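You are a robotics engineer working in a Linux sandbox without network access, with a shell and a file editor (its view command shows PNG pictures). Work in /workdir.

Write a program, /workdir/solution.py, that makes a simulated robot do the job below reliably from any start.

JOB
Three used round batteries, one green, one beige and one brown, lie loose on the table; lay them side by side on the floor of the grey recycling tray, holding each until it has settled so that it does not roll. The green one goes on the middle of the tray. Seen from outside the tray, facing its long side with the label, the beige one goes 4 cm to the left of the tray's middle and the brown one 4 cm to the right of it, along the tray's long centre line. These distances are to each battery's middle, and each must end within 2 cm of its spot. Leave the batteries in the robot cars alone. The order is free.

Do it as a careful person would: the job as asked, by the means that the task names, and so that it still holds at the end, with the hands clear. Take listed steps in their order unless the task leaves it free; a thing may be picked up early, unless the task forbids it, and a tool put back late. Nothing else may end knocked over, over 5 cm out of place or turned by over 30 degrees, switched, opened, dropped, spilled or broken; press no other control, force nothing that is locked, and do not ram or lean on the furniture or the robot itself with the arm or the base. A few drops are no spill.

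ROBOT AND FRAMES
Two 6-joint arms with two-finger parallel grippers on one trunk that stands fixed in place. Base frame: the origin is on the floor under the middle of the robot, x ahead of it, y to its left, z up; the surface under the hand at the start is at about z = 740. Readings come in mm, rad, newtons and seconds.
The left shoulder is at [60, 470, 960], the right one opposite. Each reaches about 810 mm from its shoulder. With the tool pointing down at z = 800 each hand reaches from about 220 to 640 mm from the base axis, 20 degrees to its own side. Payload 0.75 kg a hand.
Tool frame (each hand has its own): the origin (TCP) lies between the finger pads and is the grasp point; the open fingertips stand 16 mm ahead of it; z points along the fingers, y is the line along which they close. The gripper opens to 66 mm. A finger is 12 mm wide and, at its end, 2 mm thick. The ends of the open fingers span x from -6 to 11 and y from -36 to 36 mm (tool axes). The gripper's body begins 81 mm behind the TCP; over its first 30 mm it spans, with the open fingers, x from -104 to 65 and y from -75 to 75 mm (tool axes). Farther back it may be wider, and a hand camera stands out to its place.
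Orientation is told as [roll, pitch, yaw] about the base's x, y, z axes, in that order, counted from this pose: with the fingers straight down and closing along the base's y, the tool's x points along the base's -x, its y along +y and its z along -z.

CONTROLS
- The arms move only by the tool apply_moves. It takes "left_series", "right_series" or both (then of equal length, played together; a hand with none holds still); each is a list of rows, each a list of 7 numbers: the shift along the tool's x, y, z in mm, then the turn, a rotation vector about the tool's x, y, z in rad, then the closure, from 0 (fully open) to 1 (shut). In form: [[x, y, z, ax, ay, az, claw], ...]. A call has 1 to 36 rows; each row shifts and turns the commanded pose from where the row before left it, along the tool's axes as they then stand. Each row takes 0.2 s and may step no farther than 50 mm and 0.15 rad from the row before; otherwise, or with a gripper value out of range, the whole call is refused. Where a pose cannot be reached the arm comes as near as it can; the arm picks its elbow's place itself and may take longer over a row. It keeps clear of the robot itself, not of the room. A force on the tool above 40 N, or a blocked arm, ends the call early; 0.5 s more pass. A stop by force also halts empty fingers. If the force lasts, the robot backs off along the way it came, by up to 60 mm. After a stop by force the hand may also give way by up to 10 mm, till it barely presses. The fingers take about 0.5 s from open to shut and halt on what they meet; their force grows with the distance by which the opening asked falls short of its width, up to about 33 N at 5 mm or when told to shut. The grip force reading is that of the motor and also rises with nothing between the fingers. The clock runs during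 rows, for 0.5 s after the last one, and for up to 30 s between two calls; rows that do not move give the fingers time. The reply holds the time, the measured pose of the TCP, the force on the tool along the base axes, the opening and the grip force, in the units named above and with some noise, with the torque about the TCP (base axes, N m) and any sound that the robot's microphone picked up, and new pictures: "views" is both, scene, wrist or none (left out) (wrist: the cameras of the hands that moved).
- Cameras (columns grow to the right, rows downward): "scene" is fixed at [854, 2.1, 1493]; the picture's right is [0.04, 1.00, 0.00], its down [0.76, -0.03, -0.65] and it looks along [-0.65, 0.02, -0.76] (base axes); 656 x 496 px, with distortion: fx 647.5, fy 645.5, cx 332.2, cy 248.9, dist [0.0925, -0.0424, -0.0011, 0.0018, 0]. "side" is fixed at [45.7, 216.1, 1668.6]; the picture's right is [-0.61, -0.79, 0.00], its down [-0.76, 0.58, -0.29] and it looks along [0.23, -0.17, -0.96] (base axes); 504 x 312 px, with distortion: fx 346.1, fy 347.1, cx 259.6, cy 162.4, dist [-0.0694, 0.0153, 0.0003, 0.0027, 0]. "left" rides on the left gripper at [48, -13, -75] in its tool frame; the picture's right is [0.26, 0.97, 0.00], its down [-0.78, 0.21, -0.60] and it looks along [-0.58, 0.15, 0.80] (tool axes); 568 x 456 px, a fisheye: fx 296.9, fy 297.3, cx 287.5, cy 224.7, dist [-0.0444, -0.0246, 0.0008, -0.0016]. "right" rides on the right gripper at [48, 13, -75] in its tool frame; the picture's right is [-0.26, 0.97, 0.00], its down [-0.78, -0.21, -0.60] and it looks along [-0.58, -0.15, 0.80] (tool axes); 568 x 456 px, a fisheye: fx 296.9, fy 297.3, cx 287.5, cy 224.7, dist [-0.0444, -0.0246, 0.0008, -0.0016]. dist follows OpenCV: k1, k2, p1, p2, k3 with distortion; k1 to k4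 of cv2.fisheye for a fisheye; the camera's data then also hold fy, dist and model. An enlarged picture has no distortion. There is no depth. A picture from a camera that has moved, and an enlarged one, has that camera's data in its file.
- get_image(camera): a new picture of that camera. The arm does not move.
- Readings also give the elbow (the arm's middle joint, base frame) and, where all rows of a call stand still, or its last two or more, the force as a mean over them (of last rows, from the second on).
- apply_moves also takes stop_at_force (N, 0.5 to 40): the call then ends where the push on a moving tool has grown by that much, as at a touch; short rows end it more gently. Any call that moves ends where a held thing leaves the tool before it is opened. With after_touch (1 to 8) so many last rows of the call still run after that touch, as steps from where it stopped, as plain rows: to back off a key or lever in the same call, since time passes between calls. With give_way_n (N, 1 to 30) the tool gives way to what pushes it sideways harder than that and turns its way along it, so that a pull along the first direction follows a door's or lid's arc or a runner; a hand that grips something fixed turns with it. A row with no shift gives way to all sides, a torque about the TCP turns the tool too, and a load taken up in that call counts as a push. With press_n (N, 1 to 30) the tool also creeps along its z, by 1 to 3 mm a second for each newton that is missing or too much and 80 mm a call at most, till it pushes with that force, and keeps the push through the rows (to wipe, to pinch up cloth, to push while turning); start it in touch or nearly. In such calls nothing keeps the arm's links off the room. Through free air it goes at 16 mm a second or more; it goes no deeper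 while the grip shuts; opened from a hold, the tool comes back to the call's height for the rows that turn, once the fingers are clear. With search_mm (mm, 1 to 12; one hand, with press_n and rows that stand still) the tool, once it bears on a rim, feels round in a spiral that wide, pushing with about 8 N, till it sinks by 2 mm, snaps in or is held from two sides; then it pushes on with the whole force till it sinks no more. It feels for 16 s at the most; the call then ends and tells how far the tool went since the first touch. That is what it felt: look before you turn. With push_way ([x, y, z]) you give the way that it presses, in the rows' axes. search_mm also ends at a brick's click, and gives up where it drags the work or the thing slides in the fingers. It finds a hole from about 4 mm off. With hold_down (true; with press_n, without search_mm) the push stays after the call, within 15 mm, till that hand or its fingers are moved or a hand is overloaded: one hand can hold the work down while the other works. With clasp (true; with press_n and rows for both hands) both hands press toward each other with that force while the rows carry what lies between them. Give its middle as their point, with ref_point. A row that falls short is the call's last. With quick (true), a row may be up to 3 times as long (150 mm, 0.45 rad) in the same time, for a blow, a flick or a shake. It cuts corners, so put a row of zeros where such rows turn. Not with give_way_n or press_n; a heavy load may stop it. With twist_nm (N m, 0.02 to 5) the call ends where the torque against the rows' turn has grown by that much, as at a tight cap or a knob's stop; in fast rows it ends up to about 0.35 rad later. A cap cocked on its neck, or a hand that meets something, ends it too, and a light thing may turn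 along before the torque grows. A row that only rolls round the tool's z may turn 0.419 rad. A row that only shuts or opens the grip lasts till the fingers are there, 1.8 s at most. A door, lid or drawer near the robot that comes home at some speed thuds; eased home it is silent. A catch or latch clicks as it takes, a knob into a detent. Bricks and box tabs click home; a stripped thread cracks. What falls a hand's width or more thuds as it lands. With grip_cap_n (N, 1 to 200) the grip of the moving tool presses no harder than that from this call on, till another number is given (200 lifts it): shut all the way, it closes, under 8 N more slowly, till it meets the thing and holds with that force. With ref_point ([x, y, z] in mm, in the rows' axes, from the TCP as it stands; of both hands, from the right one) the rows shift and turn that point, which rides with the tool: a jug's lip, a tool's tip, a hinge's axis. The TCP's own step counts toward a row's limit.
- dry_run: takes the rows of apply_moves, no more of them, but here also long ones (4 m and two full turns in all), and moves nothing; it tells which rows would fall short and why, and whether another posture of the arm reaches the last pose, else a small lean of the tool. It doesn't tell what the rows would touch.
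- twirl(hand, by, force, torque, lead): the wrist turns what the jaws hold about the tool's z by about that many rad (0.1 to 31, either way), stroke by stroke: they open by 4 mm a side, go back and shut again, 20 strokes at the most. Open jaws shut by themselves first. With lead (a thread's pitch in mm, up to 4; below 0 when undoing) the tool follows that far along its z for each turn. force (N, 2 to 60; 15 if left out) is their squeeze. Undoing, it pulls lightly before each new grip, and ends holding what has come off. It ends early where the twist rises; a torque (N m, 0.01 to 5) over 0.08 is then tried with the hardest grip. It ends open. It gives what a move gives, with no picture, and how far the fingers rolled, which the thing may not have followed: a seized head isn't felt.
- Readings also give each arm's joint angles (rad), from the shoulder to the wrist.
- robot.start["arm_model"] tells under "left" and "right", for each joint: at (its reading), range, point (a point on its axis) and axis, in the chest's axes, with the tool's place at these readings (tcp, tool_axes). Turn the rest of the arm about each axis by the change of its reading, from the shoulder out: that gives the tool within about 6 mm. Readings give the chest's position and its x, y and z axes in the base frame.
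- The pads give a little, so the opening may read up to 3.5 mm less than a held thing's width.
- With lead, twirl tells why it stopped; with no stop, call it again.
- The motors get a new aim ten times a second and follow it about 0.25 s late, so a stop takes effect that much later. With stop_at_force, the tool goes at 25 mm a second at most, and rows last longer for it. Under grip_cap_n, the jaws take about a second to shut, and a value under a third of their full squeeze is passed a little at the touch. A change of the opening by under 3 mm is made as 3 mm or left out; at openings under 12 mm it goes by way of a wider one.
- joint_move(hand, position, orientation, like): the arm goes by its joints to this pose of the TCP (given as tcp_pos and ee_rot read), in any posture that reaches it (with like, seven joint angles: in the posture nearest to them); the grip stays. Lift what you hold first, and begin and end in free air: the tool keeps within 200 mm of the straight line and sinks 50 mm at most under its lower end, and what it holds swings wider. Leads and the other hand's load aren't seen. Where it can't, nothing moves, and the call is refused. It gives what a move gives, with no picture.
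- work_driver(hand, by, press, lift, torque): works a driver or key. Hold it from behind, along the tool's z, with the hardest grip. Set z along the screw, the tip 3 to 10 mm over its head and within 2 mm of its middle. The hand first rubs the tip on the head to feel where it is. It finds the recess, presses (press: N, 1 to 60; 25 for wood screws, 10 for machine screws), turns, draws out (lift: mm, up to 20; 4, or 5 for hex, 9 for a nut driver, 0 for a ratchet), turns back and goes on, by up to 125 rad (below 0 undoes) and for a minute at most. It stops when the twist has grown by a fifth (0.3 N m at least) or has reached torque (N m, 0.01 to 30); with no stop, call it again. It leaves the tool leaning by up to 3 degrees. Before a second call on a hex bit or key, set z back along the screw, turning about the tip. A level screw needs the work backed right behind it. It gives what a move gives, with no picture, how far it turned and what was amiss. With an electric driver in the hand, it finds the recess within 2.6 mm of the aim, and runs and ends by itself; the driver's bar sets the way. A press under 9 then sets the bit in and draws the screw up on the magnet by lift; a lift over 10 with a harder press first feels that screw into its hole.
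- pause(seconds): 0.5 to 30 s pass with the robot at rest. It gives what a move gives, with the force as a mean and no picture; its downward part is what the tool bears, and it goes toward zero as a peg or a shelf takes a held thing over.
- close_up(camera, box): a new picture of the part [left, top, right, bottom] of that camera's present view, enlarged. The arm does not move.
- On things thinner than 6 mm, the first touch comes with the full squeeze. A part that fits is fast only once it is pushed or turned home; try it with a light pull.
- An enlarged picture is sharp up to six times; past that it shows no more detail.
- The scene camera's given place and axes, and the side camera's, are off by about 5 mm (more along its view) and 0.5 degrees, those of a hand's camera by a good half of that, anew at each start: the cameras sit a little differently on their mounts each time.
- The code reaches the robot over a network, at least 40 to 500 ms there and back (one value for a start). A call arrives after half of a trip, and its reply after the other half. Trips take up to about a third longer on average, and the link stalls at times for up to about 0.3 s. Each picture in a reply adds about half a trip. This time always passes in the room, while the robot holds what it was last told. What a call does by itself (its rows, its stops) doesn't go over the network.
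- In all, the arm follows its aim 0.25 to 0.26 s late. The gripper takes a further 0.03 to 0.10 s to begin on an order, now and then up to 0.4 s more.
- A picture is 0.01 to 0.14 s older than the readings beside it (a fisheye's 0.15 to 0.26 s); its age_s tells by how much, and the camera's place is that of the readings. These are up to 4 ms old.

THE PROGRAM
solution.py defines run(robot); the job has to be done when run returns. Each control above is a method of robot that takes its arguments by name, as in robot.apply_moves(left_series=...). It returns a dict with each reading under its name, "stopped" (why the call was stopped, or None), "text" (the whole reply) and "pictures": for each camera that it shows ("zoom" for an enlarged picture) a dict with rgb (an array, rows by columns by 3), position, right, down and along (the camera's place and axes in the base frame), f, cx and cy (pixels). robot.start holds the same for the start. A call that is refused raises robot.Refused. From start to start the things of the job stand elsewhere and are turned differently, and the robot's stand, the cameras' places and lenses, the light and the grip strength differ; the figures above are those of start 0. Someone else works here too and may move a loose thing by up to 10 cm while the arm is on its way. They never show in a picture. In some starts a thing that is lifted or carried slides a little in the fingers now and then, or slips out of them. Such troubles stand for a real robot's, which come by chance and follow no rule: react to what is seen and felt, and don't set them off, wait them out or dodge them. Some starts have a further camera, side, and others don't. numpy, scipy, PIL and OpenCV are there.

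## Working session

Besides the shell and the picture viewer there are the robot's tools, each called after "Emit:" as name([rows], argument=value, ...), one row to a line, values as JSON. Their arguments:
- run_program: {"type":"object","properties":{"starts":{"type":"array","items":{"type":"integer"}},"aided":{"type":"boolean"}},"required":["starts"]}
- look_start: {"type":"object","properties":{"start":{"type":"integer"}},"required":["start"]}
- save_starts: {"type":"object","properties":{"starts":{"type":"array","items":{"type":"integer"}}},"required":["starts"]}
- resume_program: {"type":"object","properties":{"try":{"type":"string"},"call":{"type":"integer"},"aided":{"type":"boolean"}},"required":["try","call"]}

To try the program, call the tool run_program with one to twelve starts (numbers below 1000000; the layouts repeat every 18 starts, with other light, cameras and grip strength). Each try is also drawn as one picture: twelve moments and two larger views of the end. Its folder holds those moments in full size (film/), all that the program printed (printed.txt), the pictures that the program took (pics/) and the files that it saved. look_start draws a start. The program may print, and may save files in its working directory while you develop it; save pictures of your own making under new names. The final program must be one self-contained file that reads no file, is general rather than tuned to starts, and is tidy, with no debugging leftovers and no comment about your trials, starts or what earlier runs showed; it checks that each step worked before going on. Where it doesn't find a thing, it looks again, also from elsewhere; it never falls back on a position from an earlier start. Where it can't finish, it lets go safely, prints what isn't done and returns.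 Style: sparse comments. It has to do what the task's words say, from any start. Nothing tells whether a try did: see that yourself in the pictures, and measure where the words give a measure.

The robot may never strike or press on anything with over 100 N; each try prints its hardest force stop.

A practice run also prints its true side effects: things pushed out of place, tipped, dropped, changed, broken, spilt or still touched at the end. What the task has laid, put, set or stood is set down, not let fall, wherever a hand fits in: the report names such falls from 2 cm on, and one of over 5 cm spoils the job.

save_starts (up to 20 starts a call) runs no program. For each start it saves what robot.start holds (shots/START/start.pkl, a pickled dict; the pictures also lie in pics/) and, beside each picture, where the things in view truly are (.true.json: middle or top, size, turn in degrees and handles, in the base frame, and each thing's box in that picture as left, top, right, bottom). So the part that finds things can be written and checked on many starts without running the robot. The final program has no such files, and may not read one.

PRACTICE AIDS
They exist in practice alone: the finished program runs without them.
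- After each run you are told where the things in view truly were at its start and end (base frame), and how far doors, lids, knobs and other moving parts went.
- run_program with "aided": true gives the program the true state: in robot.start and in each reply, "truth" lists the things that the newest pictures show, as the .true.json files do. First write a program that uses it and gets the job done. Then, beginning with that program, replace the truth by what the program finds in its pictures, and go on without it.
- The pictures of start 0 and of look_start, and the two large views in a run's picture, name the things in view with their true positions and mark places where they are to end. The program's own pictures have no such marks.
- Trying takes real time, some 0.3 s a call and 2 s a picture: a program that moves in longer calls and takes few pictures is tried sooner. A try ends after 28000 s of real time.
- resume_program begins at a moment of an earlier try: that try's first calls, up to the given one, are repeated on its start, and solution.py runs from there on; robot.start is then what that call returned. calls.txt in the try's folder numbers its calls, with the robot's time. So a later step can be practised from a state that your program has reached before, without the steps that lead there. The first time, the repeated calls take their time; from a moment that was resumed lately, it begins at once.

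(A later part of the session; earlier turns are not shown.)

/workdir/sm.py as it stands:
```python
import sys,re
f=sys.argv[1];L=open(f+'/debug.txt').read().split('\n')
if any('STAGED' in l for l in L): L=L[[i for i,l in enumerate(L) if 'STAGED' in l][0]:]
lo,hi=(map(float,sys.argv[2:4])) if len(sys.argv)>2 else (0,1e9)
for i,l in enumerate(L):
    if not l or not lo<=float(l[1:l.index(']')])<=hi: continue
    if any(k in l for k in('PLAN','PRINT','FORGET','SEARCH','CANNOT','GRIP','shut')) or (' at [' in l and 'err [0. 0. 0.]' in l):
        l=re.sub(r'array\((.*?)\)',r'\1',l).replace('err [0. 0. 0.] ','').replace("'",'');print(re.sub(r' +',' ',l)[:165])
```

View /tmp/a.png

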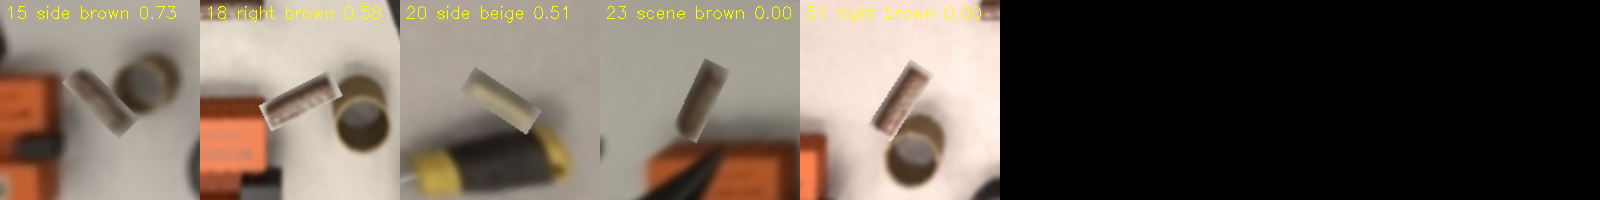

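Emit:
run_program(starts=[261,241,242,244,245,246,247,248,249,250,251,252])

```text
start 261: the program ran to its end; ended at 452 s after 268 calls; force stops 0; side effects: none; picture: runs/030_start261/film.png
truly, at the start (base frame, mm): rechargeable battery middle [439.0, -106.0, 747.0], turned -90.0 degrees; grey recycling tray floor top [349.0, 135.0, 742.0], turned 104.0 degrees; alkaline battery middle [286.0, 272.0, 747.0], turned -90.0 degrees; alkaline battery middle [361.0, -154.0, 747.0], turned -90.0 degrees; grey recycling tray middle [349.0, 135.0, 751.0], turned 104.0 degrees; pliers middle [475.0, 130.0, 748.0], turned -98.0 degrees; empty tape core middle [483.0, -105.0, 749.0], turned -90.0 degrees; marker pen middle [478.0, 310.0, 749.0], turned -70.0 degrees; insulating tape middle [538.0, -40.0, 749.0], turned -90.0 degrees; tester plunger middle [523.0, -173.0, 759.0], slid to -0.0 (shut 0.0, open 8.0); battery tester middle [523.0, -215.0, 753.0], turned -90.0 degrees; cross screwdriver middle [473.0, 480.0, 755.0], turned -78.0 degrees
truly, at the end (base frame, mm): rechargeable battery middle [352.0, 133.0, 751.0], turned 15.0 degrees; grey recycling tray floor top [349.0, 135.0, 742.0], turned 104.0 degrees; alkaline battery middle [363.0, 103.0, 751.0], turned 15.0 degrees; alkaline battery middle [349.0, 172.0, 751.0], turned 15.0 degrees; cross screwdriver middle [473.0, 480.0, 755.0], turned -78.0 degrees; sponge middle [435.0, -590.0, 756.0]; marker pen middle [478.0, 310.0, 749.0], turned -70.0 degrees; blue battery tray middle [555.0, -400.0, 751.0], turned -90.0 degrees; battery tester middle [523.0, -215.0, 753.0], turned -90.0 degrees; grey recycling tray middle [349.0, 135.0, 751.0], turned 104.0 degrees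; sprung charger contact middle [549.0, -637.0, 760.0], slid to -0.0 (shut 0.0, open 3.0); kitchen scale tare button middle [324.0, 735.0, 759.0], slid to -0.0 (shut 0.0, open 2.0); tester plunger middle [523.0, -173.0, 759.0], slid to -0.0 (shut 0.0, open 8.0); pliers middle [475.0, 130.0, 748.0], turned -98.0 degrees; charger lid middle [574.0, -655.0, 772.0], turned to -0.0 degrees (shut 0.0, open 105.0); battery charger middle [570.0, -655.0, 754.0], turned -90.0 degrees
truly, parts that move: tester plunger slides from 0 (shut) to 8 (open) mm: -0 at the start, -0 to -0 on the way, -0 at the end; kitchen scale tare button slides from 0 (shut) to 2 (open) mm: -0 at the start, -0 to -0 on the way, -0 at the end; test wheel turns from 0 (shut) to 360 (open) degrees: -0 at the start, -0 to -0 on the way, -0 at the end; charger lid turns from 0 (shut) to 105 (open) degrees: -0 at the start, -0 to -0 on the way, -0 at the end; drive wheel turns from 0 (shut) to 360 (open) degrees: -0 at the start, -0 to -0 on the way, -0 at the end; sprung charger contact slides from 0 (shut) to 3 (open) mm: -0 at the start, -0 to -0 on the way, -0 at the end
The green battery lies on its spot.
The brown battery lies on its spot.
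The beige battery lies on its spot.

start 241: the program ran to its end; ended at 290 s after 166 calls; force stops 0; side effects: none; picture: runs/030_start241/film.png
truly, at the start (base frame, mm): rechargeable battery middle [295.0, -203.0, 747.0], turned -90.0 degrees; grey recycling tray floor top [364.0, 59.0, 742.0], turned 173.0 degrees; alkaline battery middle [358.0, 251.0, 747.0], turned -90.0 degrees; alkaline battery middle [331.0, -63.0, 747.0], turned -90.0 degrees; empty tape core middle [498.0, -155.0, 749.0], turned -90.0 degrees; insulating tape middle [553.0, -90.0, 749.0], turned -90.0 degrees; tester plunger middle [538.0, -223.0, 759.0], slid to -0.0 (shut 0.0, open 8.0); marker pen middle [493.0, 260.0, 749.0], turned -70.0 degrees; grey recycling tray middle [364.0, 59.0, 751.0], turned 173.0 degrees; battery tester middle [538.0, -265.0, 753.0], turned -90.0 degrees; pliers middle [490.0, 80.0, 748.0], turned -98.0 degrees; cross screwdriver middle [488.0, 430.0, 755.0], turned -77.0 degrees; drive wheel middle [781.0, -139.0, 773.0], turned to -0.0 degrees (shut 0.0, open 360.0); jumper wire middle [800.0, -100.0, 809.0]; blue battery tray middle [555.0, -450.0, 751.0], turned -90.0 degrees; jumper wire middle [802.0, -104.0, 803.0]
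truly, at the end (base frame, mm): rechargeable battery middle [365.0, 67.0, 751.0], turned -96.0 degrees; grey recycling tray floor top [365.0, 60.0, 742.0], turned 173.0 degrees; alkaline battery middle [404.0, 52.0, 751.0], turned -96.0 degrees; alkaline battery middle [324.0, 70.0, 751.0], turned -95.0 degrees; cross screwdriver middle [488.0, 430.0, 755.0], turned -77.0 degrees; sponge middle [435.0, -640.0, 756.0]; blue battery tray middle [555.0, -450.0, 751.0], turned -90.0 degrees; marker pen middle [493.0, 260.0, 749.0], turned -70.0 degrees; kitchen scale tare button middle [324.0, 685.0, 759.0], slid to -0.0 (shut 0.0, open 2.0); battery tester middle [538.0, -265.0, 753.0], turned -90.0 degrees; tester plunger middle [538.0, -223.0, 759.0], slid to -0.0 (shut 0.0, open 8.0); kitchen scale middle [410.0, 740.0, 749.0], turned -90.0 degrees; sprung charger contact middle [549.0, -687.0, 760.0], slid to -0.0 (shut 0.0, open 3.0); empty tape core middle [498.0, -155.0, 749.0], turned -90.0 degrees; charger lid middle [574.0, -705.0, 772.0], turned to -0.0 degrees (shut 0.0, open 105.0); battery charger middle [570.0, -705.0, 754.0], turned -90.0 degrees
truly, parts that move: tester plunger slides from 0 (shut) to 8 (open) mm: -0 at the start, -0 to -0 on the way, -0 at the end; drive wheel turns from 0 (shut) to 360 (open) degrees: -0 at the start, -0 to -0 on the way, -0 at the end; kitchen scale tare button slides from 0 (shut) to 2 (open) mm: -0 at the start, -0 to -0 on the way, -0 at the end; charger lid turns from 0 (shut) to 105 (open) degrees: -0 at the start, -0 to -0 on the way, -0 at the end; test wheel turns from 0 (shut) to 360 (open) degrees: -0 at the start, -0 to -0 on the way, -0 at the end; sprung charger contact slides from 0 (shut) to 3 (open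) mm: -0 at the start, -0 to -0 on the way, -0 at the end
The green battery lies on its spot.
The brown battery lies on its spot.
The beige battery lies on its spot.

start 242: the program ran to its end; ended at 408 s after 271 calls; force stops 0; side effects: none; picture: runs/030_start242/film.png
truly, at the start (base frame, mm): rechargeable battery middle [265.0, -183.0, 747.0], turned -90.0 degrees; grey recycling tray floor top [341.0, 168.0, 742.0], turned 5.0 degrees; alkaline battery middle [241.0, 239.0, 747.0], turned -90.0 degrees; alkaline battery middle [345.0, -107.0, 747.0], turned -90.0 degrees; pliers middle [477.0, 169.0, 748.0], turned -98.0 degrees; grey recycling tray middle [341.0, 168.0, 751.0], turned 5.0 degrees; empty tape core middle [485.0, -66.0, 749.0], turned -90.0 degrees; marker pen middle [480.0, 349.0, 749.0], turned -70.0 degrees; tester plunger middle [525.0, -134.0, 759.0], slid to -0.0 (shut 0.0, open 8.0); insulating tape middle [540.0, -1.0, 749.0], turned -90.0 degrees; battery tester middle [525.0, -176.0, 753.0], turned -90.0 degrees; cross screwdriver middle [475.0, 519.0, 755.0], turned -77.0 degrees; computer power plug middle [701.0, 313.0, 744.0], turned -54.0 degrees; distance sensor middle [743.0, 151.0, 792.0], turned -92.0 degrees; jumper wire middle [771.0, 327.0, 810.0]; jumper wire middle [779.0, 123.0, 827.0]
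truly, at the end (base frame, mm): rechargeable battery middle [344.0, 170.0, 751.0], turned -86.0 degrees; grey recycling tray floor top [342.0, 167.0, 742.0], turned 5.0 degrees; alkaline battery middle [302.0, 166.0, 751.0], turned -86.0 degrees; alkaline battery middle [384.0, 173.0, 751.0], turned -85.0 degrees; cross screwdriver middle [475.0, 519.0, 755.0], turned -77.0 degrees; marker pen middle [480.0, 349.0, 749.0], turned -70.0 degrees; blue battery tray middle [505.0, -450.0, 751.0], turned -90.0 degrees; sponge middle [385.0, -640.0, 756.0]; grey recycling tray middle [342.0, 167.0, 751.0], turned 5.0 degrees; pliers middle [477.0, 169.0, 748.0], turned -98.0 degrees; sprung charger contact middle [499.0, -687.0, 760.0], slid to -0.0 (shut 0.0, open 3.0); kitchen scale middle [360.0, 740.0, 749.0], turned -90.0 degrees; test wheel middle [655.0, -376.0, 790.0], turned to -0.0 degrees (shut 0.0, open 360.0); battery tester middle [525.0, -176.0, 753.0], turned -90.0 degrees; charger lid middle [524.0, -705.0, 772.0], turned to -0.0 degrees (shut 0.0, open 105.0); battery charger middle [520.0, -705.0, 754.0], turned -90.0 degrees
truly, parts that move: tester plunger slides from 0 (shut) to 8 (open) mm: -0 at the start, -0 to -0 on the way, -0 at the end; kitchen scale tare button slides from 0 (shut) to 2 (open) mm: -0 at the start, -0 to -0 on the way, -0 at the end; test wheel turns from 0 (shut) to 360 (open) degrees: -0 at the start, -0 to -0 on the way, -0 at the end; charger lid turns from 0 (shut) to 105 (open) degrees: -0 at the start, -0 to -0 on the way, -0 at the end; drive wheel turns from 0 (shut) to 360 (open) degrees: -0 at the start, -0 to -0 on the way, -0 at the end; sprung charger contact slides from 0 (shut) to 3 (open) mm: -0 at the start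, -0 to -0 on the way, -0 at the end
The green battery lies on its spot.
The brown battery lies on its spot.
The beige battery lies on its spot.

start 244: the program ran to its end; ended at 318 s after 183 calls; force stops 0; side effects: none; picture: runs/030_start244/film.png
truly, at the start (base frame, mm): rechargeable battery middle [298.0, -141.0, 747.0], turned -90.0 degrees; grey recycling tray floor top [272.0, 65.0, 742.0], turned -177.0 degrees; alkaline battery middle [319.0, 337.0, 747.0], turned -90.0 degrees; alkaline battery middle [251.0, -70.0, 747.0], turned -90.0 degrees; empty tape core middle [421.0, -105.0, 749.0], turned -90.0 degrees; marker pen middle [416.0, 310.0, 749.0], turned -70.0 degrees; insulating tape middle [476.0, -40.0, 749.0], turned -90.0 degrees; tester plunger middle [461.0, -173.0, 759.0], slid to -0.0 (shut 0.0, open 8.0); pliers middle [413.0, 130.0, 748.0], turned -98.0 degrees; grey recycling tray middle [272.0, 65.0, 751.0], turned -177.0 degrees; battery tester middle [461.0, -215.0, 753.0], turned -90.0 degrees; cross screwdriver middle [411.0, 480.0, 755.0], turned -78.0 degrees; distance sensor middle [743.0, 201.0, 792.0], turned -92.0 degrees; computer power plug middle [701.0, 362.0, 744.0], turned -54.0 degrees; drive wheel middle [731.0, -89.0, 773.0], turned to -0.0 degrees (shut 0.0, open 360.0); blue battery tray middle [505.0, -400.0, 751.0], turned -90.0 degrees
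truly, at the end (base frame, mm): rechargeable battery middle [271.0, 66.0, 751.0], turned -87.0 degrees; grey recycling tray floor top [273.0, 65.0, 742.0], turned -177.0 degrees; alkaline battery middle [316.0, 71.0, 751.0], turned -87.0 degrees; alkaline battery middle [236.0, 63.0, 751.0], turned -89.0 degrees; cross screwdriver middle [411.0, 480.0, 755.0], turned -78.0 degrees; marker pen middle [416.0, 310.0, 749.0], turned -70.0 degrees; sponge middle [385.0, -590.0, 756.0]; blue battery tray middle [505.0, -400.0, 751.0], turned -90.0 degrees; battery tester middle [461.0, -215.0, 753.0], turned -90.0 degrees; sprung charger contact middle [499.0, -637.0, 760.0], slid to -0.0 (shut 0.0, open 3.0); charger lid middle [524.0, -655.0, 772.0], turned to -0.0 degrees (shut 0.0, open 105.0); tester plunger middle [461.0, -173.0, 759.0], slid to -0.0 (shut 0.0, open 8.0); battery charger middle [520.0, -655.0, 754.0], turned -90.0 degrees; pliers middle [413.0, 130.0, 748.0], turned -98.0 degrees; iron cord middle [633.0, -525.0, 748.0]; test wheel middle [655.0, -326.0, 790.0], turned to -0.0 degrees (shut 0.0, open 360.0)
truly, parts that move: tester plunger slides from 0 (shut) to 8 (open) mm: -0 at the start, -0 to -0 on the way, -0 at the end; drive wheel turns from 0 (shut) to 360 (open) degrees: -0 at the start, -0 to -0 on the way, -0 at the end; kitchen scale tare button slides from 0 (shut) to 2 (open) mm: -0 at the start, -0 to -0 on the way, -0 at the end; charger lid turns from 0 (shut) to 105 (open) degrees: -0 at the start, -0 to -0 on the way, -0 at the end; test wheel turns from 0 (shut) to 360 (open) degrees: -0 at the start, -0 to -0 on the way, -0 at the end; sprung charger contact slides from 0 (shut) to 3 (open) mm: -0 at the start, -0 to -0 on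 the way, -0 at the end
The green battery lies on its spot.
The brown battery lies on its spot.
The beige battery lies on its spot.

start 245: the program ran to its end; ended at 438 s after 237 calls; force stops 0; side effects: none; picture: runs/030_start245/film.png
truly, at the start (base frame, mm): rechargeable battery middle [371.0, -68.0, 747.0], turned -90.0 degrees; grey recycling tray floor top [419.0, 99.0, 742.0], turned 133.0 degrees; alkaline battery middle [414.0, 382.0, 747.0], turned -90.0 degrees; alkaline battery middle [523.0, -76.0, 747.0], turned -90.0 degrees; marker pen middle [565.0, 260.0, 749.0], turned -70.0 degrees; grey recycling tray middle [419.0, 99.0, 751.0], turned 133.0 degrees; cross screwdriver middle [560.0, 430.0, 755.0], turned -78.0 degrees; pliers middle [562.0, 80.0, 748.0], turned -98.0 degrees; empty tape core middle [570.0, -155.0, 749.0], turned -90.0 degrees; insulating tape middle [625.0, -90.0, 749.0], turned -90.0 degrees; tester plunger middle [610.0, -223.0, 759.0], slid to -0.0 (shut 0.0, open 8.0)
truly, at the end (base frame, mm): rechargeable battery middle [417.0, 96.0, 751.0], turned 42.0 degrees; grey recycling tray floor top [420.0, 98.0, 742.0], turned 133.0 degrees; alkaline battery middle [444.0, 73.0, 751.0], turned 46.0 degrees; alkaline battery middle [392.0, 129.0, 751.0], turned 45.0 degrees; cross screwdriver middle [560.0, 430.0, 755.0], turned -78.0 degrees; sponge middle [435.0, -640.0, 756.0]; blue battery tray middle [555.0, -450.0, 751.0], turned -90.0 degrees; kitchen scale tare button middle [324.0, 685.0, 759.0], slid to -0.0 (shut 0.0, open 2.0); marker pen middle [565.0, 260.0, 749.0], turned -70.0 degrees; kitchen scale middle [410.0, 740.0, 749.0], turned -90.0 degrees; battery tester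 middle [610.0, -265.0, 753.0], turned -90.0 degrees; sprung charger contact middle [549.0, -687.0, 760.0], slid to -0.0 (shut 0.0, open 3.0); grey recycling tray middle [420.0, 98.0, 751.0], turned 133.0 degrees; tester plunger middle [610.0, -223.0, 759.0], slid to -0.0 (shut 0.0, open 8.0); charger lid middle [574.0, -705.0, 772.0], turned to -0.0 degrees (shut 0.0, open 105.0); test wheel middle [705.0, -376.0, 790.0], turned to -0.0 degrees (shut 0.0, open 360.0)
truly, parts that move: tester plunger slides from 0 (shut) to 8 (open) mm: -0 at the start, -0 to -0 on the way, -0 at the end; kitchen scale tare button slides from 0 (shut) to 2 (open) mm: -0 at the start, -0 to -0 on the way, -0 at the end; charger lid turns from 0 (shut) to 105 (open) degrees: -0 at the start, -0 to -0 on the way, -0 at the end; test wheel turns from 0 (shut) to 360 (open) degrees: -0 at the start, -0 to -0 on the way, -0 at the end; drive wheel turns from 0 (shut) to 360 (open) degrees: -0 at the start, -0 to -0 on the way, -0 at the end; sprung charger contact slides from 0 (shut) to 3 (open) mm: -0 at the start, -0 to -0 on the way, -0 at the end
The green battery lies on its spot.
The brown battery lies on its spot.
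The beige battery lies on its spot.

start 246: the program ran to its end; ended at 279 s after 189 calls; force stops 0; side effects: none; picture: runs/030_start246/film.png
truly, at the start (base frame, mm): rechargeable battery middle [363.0, -131.0, 747.0], turned -90.0 degrees; grey recycling tray floor top [326.0, 72.0, 742.0], turned -6.0 degrees; alkaline battery middle [411.0, 192.0, 747.0], turned -90.0 degrees; alkaline battery middle [361.0, -213.0, 747.0], turned -90.0 degrees; grey recycling tray middle [326.0, 72.0, 751.0], turned -6.0 degrees; pliers middle [469.0, 80.0, 748.0], turned -98.0 degrees; empty tape core middle [477.0, -155.0, 749.0], turned -90.0 degrees; marker pen middle [472.0, 260.0, 749.0], turned -70.0 degrees; tester plunger middle [517.0, -223.0, 759.0], slid to -0.0 (shut 0.0, open 8.0); insulating tape middle [532.0, -90.0, 749.0], turned -90.0 degrees; battery tester middle [517.0, -265.0, 753.0], turned -90.0 degrees; cross screwdriver middle [467.0, 430.0, 755.0], turned -77.0 degrees
truly, at the end (base frame, mm): rechargeable battery middle [320.0, 80.0, 751.0], turned -95.0 degrees; grey recycling tray floor top [327.0, 73.0, 742.0], turned -6.0 degrees; alkaline battery middle [290.0, 83.0, 751.0], turned -96.0 degrees; alkaline battery middle [362.0, 78.0, 751.0], turned -98.0 degrees; cross screwdriver middle [467.0, 430.0, 755.0], turned -77.0 degrees; sponge middle [435.0, -640.0, 756.0]; blue battery tray middle [555.0, -450.0, 751.0], turned -90.0 degrees; marker pen middle [472.0, 260.0, 749.0], turned -70.0 degrees; battery tester middle [517.0, -265.0, 753.0], turned -90.0 degrees; kitchen scale tare button middle [324.0, 685.0, 759.0], slid to -0.0 (shut 0.0, open 2.0); tester plunger middle [517.0, -223.0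, 759.0], slid to -0.0 (shut 0.0, open 8.0); empty tape core middle [477.0, -155.0, 749.0], turned -90.0 degrees; sprung charger contact middle [549.0, -687.0, 760.0], slid to -0.0 (shut 0.0, open 3.0); kitchen scale middle [410.0, 740.0, 749.0], turned -90.0 degrees; charger lid middle [574.0, -705.0, 772.0], turned to -0.0 degrees (shut 0.0, open 105.0); battery charger middle [570.0, -705.0, 754.0], turned -90.0 degrees
truly, parts that move: tester plunger slides from 0 (shut) to 8 (open) mm: -0 at the start, -0 to -0 on the way, -0 at the end; kitchen scale tare button slides from 0 (shut) to 2 (open) mm: -0 at the start, -0 to -0 on the way, -0 at the end; charger lid turns from 0 (shut) to 105 (open) degrees: -0 at the start, -0 to -0 on the way, -0 at the end; test wheel turns from 0 (shut) to 360 (open) degrees: -0 at the start, -0 to -0 on the way, -0 at the end; drive wheel turns from 0 (shut) to 360 (open) degrees: -0 at the start, -0 to -0 on the way, -0 at the end; sprung charger contact slides from 0 (shut) to 3 (open) mm: -0 at the start, -0 to -0 on the way, -0 at the end
Setback: the beige battery is not where it was seen
The green battery lies on its spot.
The brown battery lies on its spot.
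The beige battery lies on its spot.

start 247: the program ran to its end; ended at 316 s after 192 calls; force stops 0; side effects: none; picture: runs/030_start247/film.png
truly, at the start (base frame, mm): rechargeable battery middle [435.0, -147.0, 747.0], turned -90.0 degrees; grey recycling tray floor top [385.0, 73.0, 742.0], turned 129.0 degrees; alkaline battery middle [342.0, 268.0, 747.0], turned -90.0 degrees; alkaline battery middle [511.0, -20.0, 747.0], turned -90.0 degrees; grey recycling tray middle [385.0, 73.0, 751.0], turned 129.0 degrees; empty tape core middle [587.0, -105.0, 749.0], turned -90.0 degrees; pliers middle [579.0, 130.0, 748.0], turned -98.0 degrees; tester plunger middle [627.0, -173.0, 759.0], slid to -0.0 (shut 0.0, open 8.0); marker pen middle [582.0, 310.0, 749.0], turned -70.0 degrees; battery tester middle [627.0, -215.0, 753.0], turned -90.0 degrees; insulating tape middle [642.0, -40.0, 749.0], turned -90.0 degrees; blue battery tray middle [555.0, -400.0, 751.0], turned -90.0 degrees
truly, at the end (base frame, mm): rechargeable battery middle [387.0, 74.0, 751.0], turned -140.0 degrees; grey recycling tray floor top [385.0, 73.0, 742.0], turned 129.0 degrees; alkaline battery middle [411.0, 52.0, 751.0], turned 39.0 degrees; alkaline battery middle [365.0, 107.0, 751.0], turned -140.0 degrees; sponge middle [435.0, -590.0, 756.0]; blue battery tray middle [555.0, -400.0, 751.0], turned -90.0 degrees; cross screwdriver middle [577.0, 480.0, 755.0], turned -78.0 degrees; marker pen middle [582.0, 310.0, 749.0], turned -70.0 degrees; sprung charger contact middle [549.0, -637.0, 760.0], slid to -0.0 (shut 0.0, open 3.0); charger lid middle [574.0, -655.0, 772.0], turned to -0.0 degrees (shut 0.0, open 105.0); battery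 charger middle [570.0, -655.0, 754.0], turned -90.0 degrees; grey recycling tray middle [385.0, 73.0, 751.0], turned 129.0 degrees; iron cord middle [683.0, -525.0, 748.0]; kitchen scale middle [410.0, 790.0, 749.0], turned -90.0 degrees; battery tester middle [627.0, -215.0, 753.0], turned -90.0 degrees; test wheel middle [705.0, -326.0, 790.0], turned to -0.0 degrees (shut 0.0, open 360.0)
truly, parts that move: tester plunger slides from 0 (shut) to 8 (open) mm: -0 at the start, -0 to -0 on the way, -0 at the end; kitchen scale tare button slides from 0 (shut) to 2 (open) mm: -0 at the start, -0 to -0 on the way, -0 at the end; charger lid turns from 0 (shut) to 105 (open) degrees: -0 at the start, -0 to -0 on the way, -0 at the end; test wheel turns from 0 (shut) to 360 (open) degrees: -0 at the start, -0 to -0 on the way, -0 at the end; drive wheel turns from 0 (shut) to 360 (open) degrees: -0 at the start, -0 to -0 on the way, -0 at the end; sprung charger contact slides from 0 (shut) to 3 (open) mm: -0 at the start, -0 to -0 on the way, -0 at the end
The green battery lies on its spot.
The brown battery lies on its spot.
The beige battery lies on its spot.

start 248: the program ran to its end; ended at 327 s after 214 calls; force stops 0; side effects: none; picture: runs/030_start248/film.png
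truly, at the start (base frame, mm): rechargeable battery middle [304.0, -241.0, 747.0], turned -90.0 degrees; grey recycling tray floor top [318.0, -59.0, 742.0], turned 127.0 degrees; alkaline battery middle [412.0, 126.0, 747.0], turned -90.0 degrees; alkaline battery middle [376.0, -328.0, 747.0], turned -90.0 degrees; tester plunger middle [525.0, -323.0, 759.0], slid to -0.0 (shut 0.0, open 8.0); battery tester middle [525.0, -365.0, 753.0], turned -90.0 degrees; empty tape core middle [485.0, -255.0, 749.0], turned -90.0 degrees; marker pen middle [480.0, 160.0, 749.0], turned -70.0 degrees; pliers middle [477.0, -20.0, 748.0], turned -98.0 degrees; test wheel middle [655.0, -426.0, 790.0], turned to -0.0 degrees (shut 0.0, open 360.0); insulating tape middle [540.0, -190.0, 749.0], turned -90.0 degrees; blue battery tray middle [505.0, -500.0, 751.0], turned -90.0 degrees; grey recycling tray middle [318.0, -59.0, 751.0], turned 127.0 degrees; motor test rig middle [675.0, -400.0, 770.0], turned -90.0 degrees; cross screwdriver middle [475.0, 330.0, 755.0], turned -78.0 degrees; practice board middle [660.0, -540.0, 744.0], turned -82.0 degrees
truly, at the end (base frame, mm): rechargeable battery middle [322.0, -58.0, 751.0], turned -143.0 degrees; grey recycling tray floor top [319.0, -58.0, 742.0], turned 127.0 degrees; alkaline battery middle [344.0, -86.0, 751.0], turned -143.0 degrees; alkaline battery middle [296.0, -25.0, 751.0], turned -143.0 degrees; cross screwdriver middle [475.0, 330.0, 755.0], turned -78.0 degrees; blue battery tray middle [505.0, -500.0, 751.0], turned -90.0 degrees; battery tester middle [525.0, -365.0, 753.0], turned -90.0 degrees; kitchen scale tare button middle [274.0, 635.0, 759.0], slid to -0.0 (shut 0.0, open 2.0); tester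 plunger middle [525.0, -323.0, 759.0], slid to -0.0 (shut 0.0, open 8.0); empty tape core middle [485.0, -255.0, 749.0], turned -90.0 degrees; sponge middle [385.0, -690.0, 756.0]; kitchen scale middle [360.0, 690.0, 749.0], turned -90.0 degrees; test wheel middle [655.0, -426.0, 790.0], turned to -0.0 degrees (shut 0.0, open 360.0); marker pen middle [480.0, 160.0, 749.0], turned -70.0 degrees; insulating tape middle [540.0, -190.0, 749.0], turned -90.0 degrees; motor test rig middle [675.0, -400.0, 770.0], turned -90.0 degrees
truly, parts that move: tester plunger slides from 0 (shut) to 8 (open) mm: -0 at the start, -0 to -0 on the way, -0 at the end; test wheel turns from 0 (shut) to 360 (open) degrees: -0 at the start, -0 to -0 on the way, -0 at the end; kitchen scale tare button slides from 0 (shut) to 2 (open) mm: -0 at the start, -0 to -0 on the way, -0 at the end; drive wheel turns from 0 (shut) to 360 (open) degrees: -0 at the start, -0 to -0 on the way, -0 at the end
The green battery lies on its spot.
The brown battery lies on its spot.
The beige battery lies on its spot.

start 249: the program ran to its end; ended at 298 s after 179 calls; force stops 0; side effects: none; picture: runs/030_start249/film.png
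truly, at the start (base frame, mm): rechargeable battery middle [343.0, -57.0, 747.0], turned -90.0 degrees; grey recycling tray floor top [308.0, 139.0, 742.0], turned -163.0 degrees; alkaline battery middle [361.0, 387.0, 747.0], turned -90.0 degrees; alkaline battery middle [386.0, -36.0, 747.0], turned -90.0 degrees; grey recycling tray middle [308.0, 139.0, 751.0], turned -163.0 degrees; marker pen middle [479.0, 310.0, 749.0], turned -70.0 degrees; empty tape core middle [484.0, -105.0, 749.0], turned -90.0 degrees; cross screwdriver middle [474.0, 480.0, 755.0], turned -77.0 degrees; insulating tape middle [539.0, -40.0, 749.0], turned -90.0 degrees; pliers middle [476.0, 130.0, 748.0], turned -98.0 degrees; tester plunger middle [524.0, -173.0, 759.0], slid to -0.0 (shut 0.0, open 8.0); battery tester middle [524.0, -215.0, 753.0], turned -90.0 degrees
truly, at the end (base frame, mm): rechargeable battery middle [303.0, 135.0, 751.0], turned -74.0 degrees; grey recycling tray floor top [309.0, 138.0, 742.0], turned -163.0 degrees; alkaline battery middle [343.0, 148.0, 751.0], turned -75.0 degrees; alkaline battery middle [267.0, 130.0, 751.0], turned -77.0 degrees; cross screwdriver middle [474.0, 480.0, 755.0], turned -77.0 degrees; sponge middle [435.0, -590.0, 756.0]; marker pen middle [479.0, 310.0, 749.0], turned -70.0 degrees; blue battery tray middle [555.0, -400.0, 751.0], turned -90.0 degrees; grey recycling tray middle [309.0, 138.0, 751.0], turned -163.0 degrees; battery tester middle [524.0, -215.0, 753.0], turned -90.0 degrees; sprung charger contact middle [549.0, -637.0, 760.0], slid to -0.0 (shut 0.0, open 3.0); pliers middle [476.0, 130.0, 748.0], turned -98.0 degrees; tester plunger middle [524.0, -173.0, 759.0], slid to -0.0 (shut 0.0, open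 8.0); charger lid middle [574.0, -655.0, 772.0], turned to -0.0 degrees (shut 0.0, open 105.0); battery charger middle [570.0, -655.0, 754.0], turned -90.0 degrees; empty tape core middle [484.0, -105.0, 749.0], turned -90.0 degrees
truly, parts that move: tester plunger slides from 0 (shut) to 8 (open) mm: -0 at the start, -0 to -0 on the way, -0 at the end; kitchen scale tare button slides from 0 (shut) to 2 (open) mm: -0 at the start, -0 to -0 on the way, -0 at the end; charger lid turns from 0 (shut) to 105 (open) degrees: -0 at the start, -0 to -0 on the way, -0 at the end; drive wheel turns from 0 (shut) to 360 (open) degrees: -0 at the start, -0 to -0 on the way, -0 at the end; sprung charger contact slides from 0 (shut) to 3 (open) mm: -0 at the start, -0 to -0 on the way, -0 at the end
The green battery lies on its spot.
The brown battery lies on its spot.
The beige battery lies on its spot.

start 250: the program ran to its end; ended at 253 s after 172 calls; force stops 0; side effects: none; picture: runs/030_start250/film.png
truly, at the start (base frame, mm): rechargeable battery middle [365.0, -78.0, 747.0], turned -90.0 degrees; grey recycling tray floor top [388.0, 107.0, 742.0], turned -166.0 degrees; alkaline battery middle [288.0, 444.0, 747.0], turned -90.0 degrees; alkaline battery middle [405.0, -38.0, 747.0], turned -90.0 degrees; marker pen middle [530.0, 378.0, 749.0], turned -70.0 degrees; pliers middle [527.0, 198.0, 748.0], turned -98.0 degrees; grey recycling tray middle [388.0, 107.0, 751.0], turned -166.0 degrees; empty tape core middle [535.0, -37.0, 749.0], turned -90.0 degrees; cross screwdriver middle [525.0, 548.0, 755.0], turned -78.0 degrees; tester plunger middle [575.0, -105.0, 759.0], slid to -0.0 (shut 0.0, open 8.0); insulating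 tape middle [590.0, 28.0, 749.0], turned -90.0 degrees; battery tester middle [575.0, -147.0, 753.0], turned -90.0 degrees; computer power plug middle [751.0, 362.0, 744.0], turned -54.0 degrees
truly, at the end (base frame, mm): rechargeable battery middle [390.0, 107.0, 751.0], turned -76.0 degrees; grey recycling tray floor top [389.0, 106.0, 742.0], turned -166.0 degrees; alkaline battery middle [429.0, 124.0, 751.0], turned -76.0 degrees; alkaline battery middle [352.0, 103.0, 751.0], turned -76.0 degrees; sponge middle [435.0, -590.0, 756.0]; marker pen middle [530.0, 378.0, 749.0], turned -70.0 degrees; cross screwdriver middle [525.0, 548.0, 755.0], turned -78.0 degrees; blue battery tray middle [555.0, -400.0, 751.0], turned -90.0 degrees; pliers middle [527.0, 198.0, 748.0], turned -98.0 degrees; sprung charger contact middle [549.0, -637.0, 760.0], slid to -0.0 (shut 0.0, open 3.0); charger lid middle [574.0, -655.0, 772.0], turned to -0.0 degrees (shut 0.0, open 105.0); battery charger middle [570.0, -655.0, 754.0], turned -90.0 degrees; grey recycling tray middle [389.0, 106.0, 751.0], turned -166.0 degrees; iron cord middle [683.0, -525.0, 748.0]; kitchen scale middle [410.0, 790.0, 749.0], turned -90.0 degrees; test wheel middle [705.0, -326.0, 790.0], turned to -0.0 degrees (shut 0.0, open 360.0)
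truly, parts that move: tester plunger slides from 0 (shut) to 8 (open) mm: -0 at the start, -0 to -0 on the way, -0 at the end; kitchen scale tare button slides from 0 (shut) to 2 (open) mm: -0 at the start, -0 to -0 on the way, -0 at the end; test wheel turns from 0 (shut) to 360 (open) degrees: -0 at the start, -0 to -0 on the way, -0 at the end; charger lid turns from 0 (shut) to 105 (open) degrees: -0 at the start, -0 to -0 on the way, -0 at the end; drive wheel turns from 0 (shut) to 360 (open) degrees: -0 at the start, -0 to -0 on the way, -0 at the end; sprung charger contact slides from 0 (shut) to 3 (open) mm: -0 at the start, -0 to -0 on the way, -0 at the end
The green battery lies on its spot.
The brown battery lies on its spot.
The beige battery lies on its spot.

start 251: the program ran to its end; ended at 376 s after 238 calls; force stops 0; side effects: none; picture: runs/030_start251/film.png
truly, at the start (base frame, mm): rechargeable battery middle [270.0, -219.0, 747.0], turned -90.0 degrees; grey recycling tray floor top [337.0, 1.0, 742.0], turned 40.0 degrees; alkaline battery middle [265.0, 287.0, 747.0], turned -90.0 degrees; alkaline battery middle [484.0, -156.0, 747.0], turned -90.0 degrees; grey recycling tray middle [337.0, 1.0, 751.0], turned 40.0 degrees; marker pen middle [480.0, 165.0, 749.0], turned -70.0 degrees; pliers middle [477.0, -15.0, 748.0], turned -98.0 degrees; empty tape core middle [485.0, -250.0, 749.0], turned -90.0 degrees; insulating tape middle [540.0, -185.0, 749.0], turned -90.0 degrees; tester plunger middle [525.0, -318.0, 759.0], slid to -0.0 (shut 0.0, open 8.0); cross screwdriver middle [475.0, 335.0, 755.0], turned -78.0 degrees; battery tester middle [525.0, -360.0, 753.0], turned -90.0 degrees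; distance sensor middle [743.0, 101.0, 792.0], turned -92.0 degrees
truly, at the end (base frame, mm): rechargeable battery middle [340.0, 3.0, 751.0], turned -50.0 degrees; grey recycling tray floor top [337.0, 2.0, 742.0], turned 40.0 degrees; alkaline battery middle [309.0, -23.0, 751.0], turned -49.0 degrees; alkaline battery middle [366.0, 34.0, 751.0], turned -48.0 degrees; cross screwdriver middle [475.0, 335.0, 755.0], turned -78.0 degrees; blue battery tray middle [505.0, -500.0, 751.0], turned -90.0 degrees; battery tester middle [525.0, -360.0, 753.0], turned -90.0 degrees; tester plunger middle [525.0, -318.0, 759.0], slid to -0.0 (shut 0.0, open 8.0); empty tape core middle [485.0, -250.0, 749.0], turned -90.0 degrees; kitchen scale middle [360.0, 690.0, 749.0], turned -90.0 degrees; sponge middle [385.0, -690.0, 756.0]; test wheel middle [655.0, -426.0, 790.0], turned to -0.0 degrees (shut 0.0, open 360.0); marker pen middle [480.0, 165.0, 749.0], turned -70.0 degrees; insulating tape middle [540.0, -185.0, 749.0], turned -90.0 degrees; motor test rig middle [675.0, -400.0, 770.0], turned -90.0 degrees; sprung charger contact middle [499.0, -737.0, 760.0], slid to -0.0 (shut 0.0, open 3.0)
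truly, parts that move: tester plunger slides from 0 (shut) to 8 (open) mm: -0 at the start, -0 to -0 on the way, -0 at the end; kitchen scale tare button slides from 0 (shut) to 2 (open) mm: -0 at the start, -0 to -0 on the way, -0 at the end; test wheel turns from 0 (shut) to 360 (open) degrees: -0 at the start, -0 to -0 on the way, -0 at the end; drive wheel turns from 0 (shut) to 360 (open) degrees: -0 at the start, -0 to -0 on the way, -0 at the end; sprung charger contact slides from 0 (shut) to 3 (open) mm: -0 at the start, -0 to -0 on the way, -0 at the end
Setback: the beige battery needs another approach
The green battery lies on its spot.
The brown battery lies on its spot.
The beige battery lies on its spot.

start 252: the program ran to its end; ended at 394 s after 221 calls; force stops 0; side effects: none; picture: runs/030_start252/film.png
truly, at the start (base frame, mm): rechargeable battery middle [395.0, -143.0, 747.0], turned -90.0 degrees; grey recycling tray floor top [369.0, 47.0, 742.0], turned 64.0 degrees; alkaline battery middle [301.0, 274.0, 747.0], turned -90.0 degrees; alkaline battery middle [513.0, -189.0, 747.0], turned -90.0 degrees; grey recycling tray middle [369.0, 47.0, 751.0], turned 64.0 degrees; empty tape core middle [585.0, -98.0, 749.0], turned -90.0 degrees; tester plunger middle [625.0, -166.0, 759.0], slid to -0.0 (shut 0.0, open 8.0); pliers middle [577.0, 137.0, 748.0], turned -98.0 degrees; battery tester middle [625.0, -208.0, 753.0], turned -90.0 degrees; marker pen middle [580.0, 317.0, 749.0], turned -70.0 degrees; insulating tape middle [640.0, -33.0, 749.0], turned -90.0 degrees; blue battery tray middle [605.0, -450.0, 751.0], turned -90.0 degrees; cross screwdriver middle [575.0, 487.0, 755.0], turned -78.0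 degrees
truly, at the end (base frame, mm): rechargeable battery middle [375.0, 51.0, 751.0], turned 153.0 degrees; grey recycling tray floor top [371.0, 46.0, 742.0], turned 64.0 degrees; alkaline battery middle [345.0, 14.0, 751.0], turned -26.0 degrees; alkaline battery middle [384.0, 88.0, 751.0], turned -26.0 degrees; cross screwdriver middle [575.0, 487.0, 755.0], turned -78.0 degrees; sponge middle [485.0, -640.0, 756.0]; marker pen middle [580.0, 317.0, 749.0], turned -70.0 degrees; blue battery tray middle [605.0, -450.0, 751.0], turned -90.0 degrees; kitchen scale middle [460.0, 740.0, 749.0], turned -90.0 degrees; sprung charger contact middle [599.0, -687.0, 760.0], slid to -0.0 (shut 0.0, open 3.0); pliers middle [577.0, 137.0, 748.0], turned -98.0 degrees; battery tester middle [625.0, -208.0, 753.0], turned -90.0 degrees; grey recycling tray middle [371.0, 46.0, 751.0], turned 64.0 degrees; charger lid middle [624.0, -705.0, 772.0], turned to -0.0 degrees (shut 0.0, open 105.0); tester plunger middle [625.0, -166.0, 759.0], slid to -0.0 (shut 0.0, open 8.0); battery charger middle [620.0, -705.0, 754.0], turned -90.0 degrees
truly, parts that move: tester plunger slides from 0 (shut) to 8 (open) mm: -0 at the start, -0 to -0 on the way, -0 at the end; kitchen scale tare button slides from 0 (shut) to 2 (open) mm: -0 at the start, -0 to -0 on the way, -0 at the end; charger lid turns from 0 (shut) to 105 (open) degrees: -0 at the start, -0 to -0 on the way, -0 at the end; test wheel turns from 0 (shut) to 360 (open) degrees: -0 at the start, -0 to -0 on the way, -0 at the end; drive wheel turns from 0 (shut) to 360 (open) degrees: -0 at the start, -0 to -0 on the way, -0 at the end; sprung charger contact slides from 0 (shut) to 3 (open) mm: -0 at the start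, -0 to -0 on the way, -0 at the end
The green battery lies on its spot.
The brown battery lies on its spot.
The beige battery lies on its spot.
```

```bash
cd /workdir; python sm.py runs/029_start243 | cut -c1-170; cat er.py; ls runs/029_start243
```

```text
[25] PLAN (beige, left, 0.1, 0, [ 0., -0.], -88, [ 0., -0.], 15, None, 0.0, [0., 0.], 34, 0.0)
[34] GRIP 0.0 [0. 0.] 34 0.0 room 49.9
[53] #7 at [289.1 274.5 747.4] gap 34 sag -1.7 {beige: [289.4 271.3] 89d s0.93 off[3.2 0.4]} 
[55] shut [290.1 272.9 747.8] gap 13.1
[101] PLAN (brown, right, 4.8, 0, [ 0., -0.], 90, [ 0., -0.], 90, [294. -24.] 90d s1.00, 0.0, [0., 0.], 34, 0.0)
[121] PRINT Setback: the brown battery needs another approach
[126] PLAN (green, right, 6.3, 0, [ 0., -0.], 90, [ 0., -0.], 60, [318. -12.] 60d s1.00, 0.0, [0., 0.], 27, 1.4)
[134] PRINT Setback: the green battery needs another approach
[138] PLAN (brown, right, 11.3, 0, [ 0., -0.], -2, [ 0., -0.], 60, [318. -12.] 60d s1.00, 1.57, [0., 0.], 63, 6.5)
[150] GRIP 1.57 [0. 0.] 63 6.8 room 4.8
[171] #32 at [416.9 -89.4 749.4] gap 63 sag 0.3 {green: [ 440.9 -102.8] 96d s0.33 off[16. 22.4], brown: [416.6 -88.2] 91d s0.55 off[-1.2 -0.3]} {beige}
[173] shut [417.4 -89.3 749.9] gap 49.1
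[216] PLAN (brown, left, 0.1, 0, [ 0., -0.], -30, [ 0., -0.], 17, None, 0.0, [0., 0.], 34, 0.0)
[227] GRIP 0.0 [0. 0.] 34 0.0 room 22.6
[244] #41 at [311.7 -2.5 746.2] gap 34 sag -2.9 {brown: [313.9 -4. ] 153d s0.96 off[ 2.6 -0.3], beige: [358.9 108.9] -154d s0.39 off[90.7 80.1]} {beige}
[246] shut [311.9 -2.8 746.6] gap 13.0
[293] PLAN (green, right, 10.3, 0, [ 0., -0.], 90, [ 0., -0.], 120, [318. -12.] 120d s1.00, 0.0, [ 3.1, 12. ], 28, 5.4)
[304] GRIP 0.0 [0. 0.] 27 1.5 room 3.0
[322] #51 at [ 436.2 -108.8 748.2] gap 27 sag -0.9 {green: [ 435.2 -109.3] 89d s0.32 off[ 0.5 -1. ]} {beige, brown}
[324] shut [ 436.3 -108.9 748.4] gap 13.1
[362] PLAN (green, left, 0.1, 0, [ 0., -0.], -60, [ 0., -0.], 17, None, 0.0, [0., 0.], 34, 0.0)
[373] GRIP 0.0 [0. 0.] 34 0.0 room 30.0
[393] #60 at [314.3 -2.3 746.1] gap 34 sag -3.0 {green: [315.4 -5.6] 123d s0.86 off[ 3.4 -0.9]} {beige, brown}
[395] shut [314.6 -2.5 746.5] gap 13.1
[439] PRINT The green battery lies on its spot.
[439] PRINT The brown battery lies on its spot.
[439] PRINT The beige battery lies on its spot.
import sys,numpy as np
for ln in sys.stdin:
    v=ln.split()
    if not v: continue
    s,x,y,a,*p=map(float,v);u=np.array([np.cos(np.radians(a)),np.sin(np.radians(a))]);w=np.array([-u[1],u[0]])
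    e=[np.array(p[2*i:2*i+2])-[x,y]-k*u for i,k in enumerate((0,-40,40))]
    print(int(s),' '.join(f'{n}({q@u:+.0f},{q@w:+.0f})' for n,q in zip(('green','beige','brown'),e)),'max %.0f'%max(np.hypot(*q) for q in e))
calls.txt
debug.txt
film
film.png
log.pkl
pics
printed.txt
solution.py
```

```bash
cd /workdir; python er.py <<'EOF'
261 349 135 104 352 133 363 103 349 172
241 365 60 173 365 67 404 52 324 70
242 342 167 5 344 170 302 166 384 173
244 273 65 -177 271 66 316 71 236 63
245 420 98 133 417 96 444 73 392 129
246 327 73 -6 320 80 290 83 362 78
247 385 73 129 387 74 411 52 365 107
248 319 -58 127 322 -58 344 -86 296 -25
249 309 138 -163 303 135 343 148 267 130
250 389 106 -166 390 107 429 124 352 103
251 337 2 40 340 3 309 -23 366 34
252 371 46 64 375 51 345 14 384 88
243 349 135 104 353 135 363 102 346 173
231 308 139 -163 305 136 343 149 267 125
232 388 106 -166 386 101 424 116 345 103
233 338 1 40 341 1 317 -23 371 29
234 370 48 64 369 49 353 12 391 82
235 350 39 -172 349 43 389 56 312 37
236 290 31 -105 288 27 299 73 276 -11
237 353 -24 15 358 -22 314 -31 392 -14
238 388 109 -176 391 114 425 115 349 110
239 349 19 -9 351 20 308 32 387 14
240 343 120 157 342 126 382 109 307 141
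EOF
awk -F'[][]' '$2<=70' runs/030_start246/debug.txt | cut -c1-200 | grep -v eased; sed -n '/def watch/,/planning/p' src/job.py >/dev/null; awk '{print length}' solution.py | sort -n | tail -1
```

```text
261 green(-3,-2) beige(+6,-6) brown(-4,-9) max 10
241 green(+1,-7) beige(+0,+3) brown(+2,-5) max 7
242 green(+2,+3) beige(+0,+2) brown(+2,+2) max 4
244 green(+2,-1) beige(-3,-4) brown(-3,+0) max 5
245 green(+1,+4) beige(+5,-1) brown(+2,-1) max 5
246 green(-8,+6) beige(+2,+6) brown(-6,+9) max 10
247 green(-0,-2) beige(+7,-7) brown(-1,-6) max 10
248 green(-2,-2) beige(+3,-3) brown(+0,-1) max 4
249 green(+7,+1) beige(+5,+0) brown(+3,-5) max 7
250 green(-1,-1) beige(-3,-8) brown(-3,-6) max 8
251 green(+3,-1) beige(+2,-1) brown(+3,+6) max 6
252 green(+6,-1) beige(-0,+9) brown(+3,+7) max 9
243 green(-1,-4) beige(+5,-6) brown(-2,-6) max 7
231 green(+4,+2) beige(+4,+1) brown(+3,+1) max 4
232 green(+3,+4) beige(+3,-1) brown(+2,-7) max 8
233 green(+2,-2) beige(+8,-5) brown(+3,+0) max 10
234 green(+0,+1) beige(+0,-1) brown(-0,-4) max 4
235 green(+0,-4) beige(-1,-11) brown(-2,-3) max 11
236 green(+4,-1) beige(-3,-2) brown(+4,-3) max 5
237 green(+5,+1) beige(+1,+3) brown(+0,-0) max 5
238 green(-3,-5) beige(+3,-3) brown(-1,-4) max 6
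239 green(+2,+1) beige(-3,+6) brown(-2,+1) max 7
240 green(+3,-5) beige(-0,-5) brown(+1,-5) max 6
[11] survey {'tray': '[326.4  73.5] -6d s0.91', 'green': '[ 365.4 -127. ] 90d s0.90', 'brown': '[ 362.8 -209.5] 91d s0.54', 'beige': '[420.5 193.8] 89d s0.89'} set()
[11] vote None 1.00 [[-0.01, 9.61], [0.0, 0.0]] [337.8  75. ] -6d s0.92
[11] vote None 0.00 [[0.0, 0.0], [-0.04, 2.0]] [326.4  73.4] -6d s0.93
[11] PLAN ('beige', 'left', 0.0, 0, array([ 0., -0.]), -91, array([ 0., -0.]), -96, None, 0.0, array([0., 0.]), 34, 0.0)
[20]   #2 at [421.2 194.4 824. ] err [0.7 0.6 0. ] gap 66 sag 0.0 {'beige': '[415.3 204.4] 85d s0.90 off[-9.5 -6.8]'} 
[20]   #3 at [421.2 194.4 824. ] err [0.7 0.6 0. ] gap 66 sag 0.0 {'beige': '[415.3 204.7] 85d s0.93 off[-9.8 -6.8]'} 
[25]   #4 at [414.6 206.  776.2] err [-0.6  1.3 -2.8] gap 34 sag 0.0 {} 
[25]   #5 at [414.6 206.  776.2] err [-0.6  1.3 -2.8] gap 34 sag 0.0 {} 
[30]   #6 at [416.7 204.6 823.4] err [ 1.4 -0.1 -0.6] gap 66 sag 0.0 {} 
[30]   #7 at [416.7 204.6 823.4] err [ 1.4 -0.1 -0.6] gap 66 sag 0.0 {} 
[34]   #8 at [416.2 204.1 872. ] err [ 0.9 -0.6 -2. ] gap 66 sag 0.0 {} 
[34]   #9 at [416.2 204.1 872. ] err [ 0.9 -0.6 -2. ] gap 66 sag 0.0 {} 
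[34] FORGET beige [415.3 204.7] 85d s0.93
[34] PRINT Setback: the beige battery is not where it was seen
[38] survey {'tray': '[326.4  73.5] -6d s0.91', 'green': '[ 365.4 -127. ] 90d s0.90', 'brown': '[ 362.8 -209.5] 91d s0.54', 'beige': '[397.2 274.6] 90d s0.85'} set()
[38] PLAN ('beige', 'left', 0.1, 0, array([ 0., -0.]), -90, array([ 0., -0.]), -96, None, 0.0, array([0., 0.]), 34, 0.0)
[44]   #12 at [399.6 274.4 824.7] err [ 2.3 -0.2  0.7] gap 66 sag 0.0 {'beige': '[401.8 284.6] 84d s0.90 off[-10.4   1.3]'} 
[44]   #13 at [399.6 274.4 824.7] err [ 2.3 -0.2  0.7] gap 66 sag 0.0 {'beige': '[401.7 284.7] 84d s0.90 off[-10.4   1.2]'} 
[49]   #14 at [401.  284.1 778.3] err [-0.7 -0.5 -0.7] gap 34 sag 0.0 {'beige': '[398.9 280.7] 84d s0.91 off[ 3.6 -1.7]'} 
[49]   #15 at [401.  284.1 778.3] err [-0.7 -0.5 -0.7] gap 34 sag 0.0 {'beige': '[398.9 280.4] 84d s0.91 off[ 3.9 -1.7]'} 
[49]   GRIP 0.0 [0. 0.] 34 0.0 room 28.4
[64]   touch [397.1 280.5 747.2] gap 33.8 10 62.8/5 59.8/5 57.8/5 56.5/6 56.2/9
271
```

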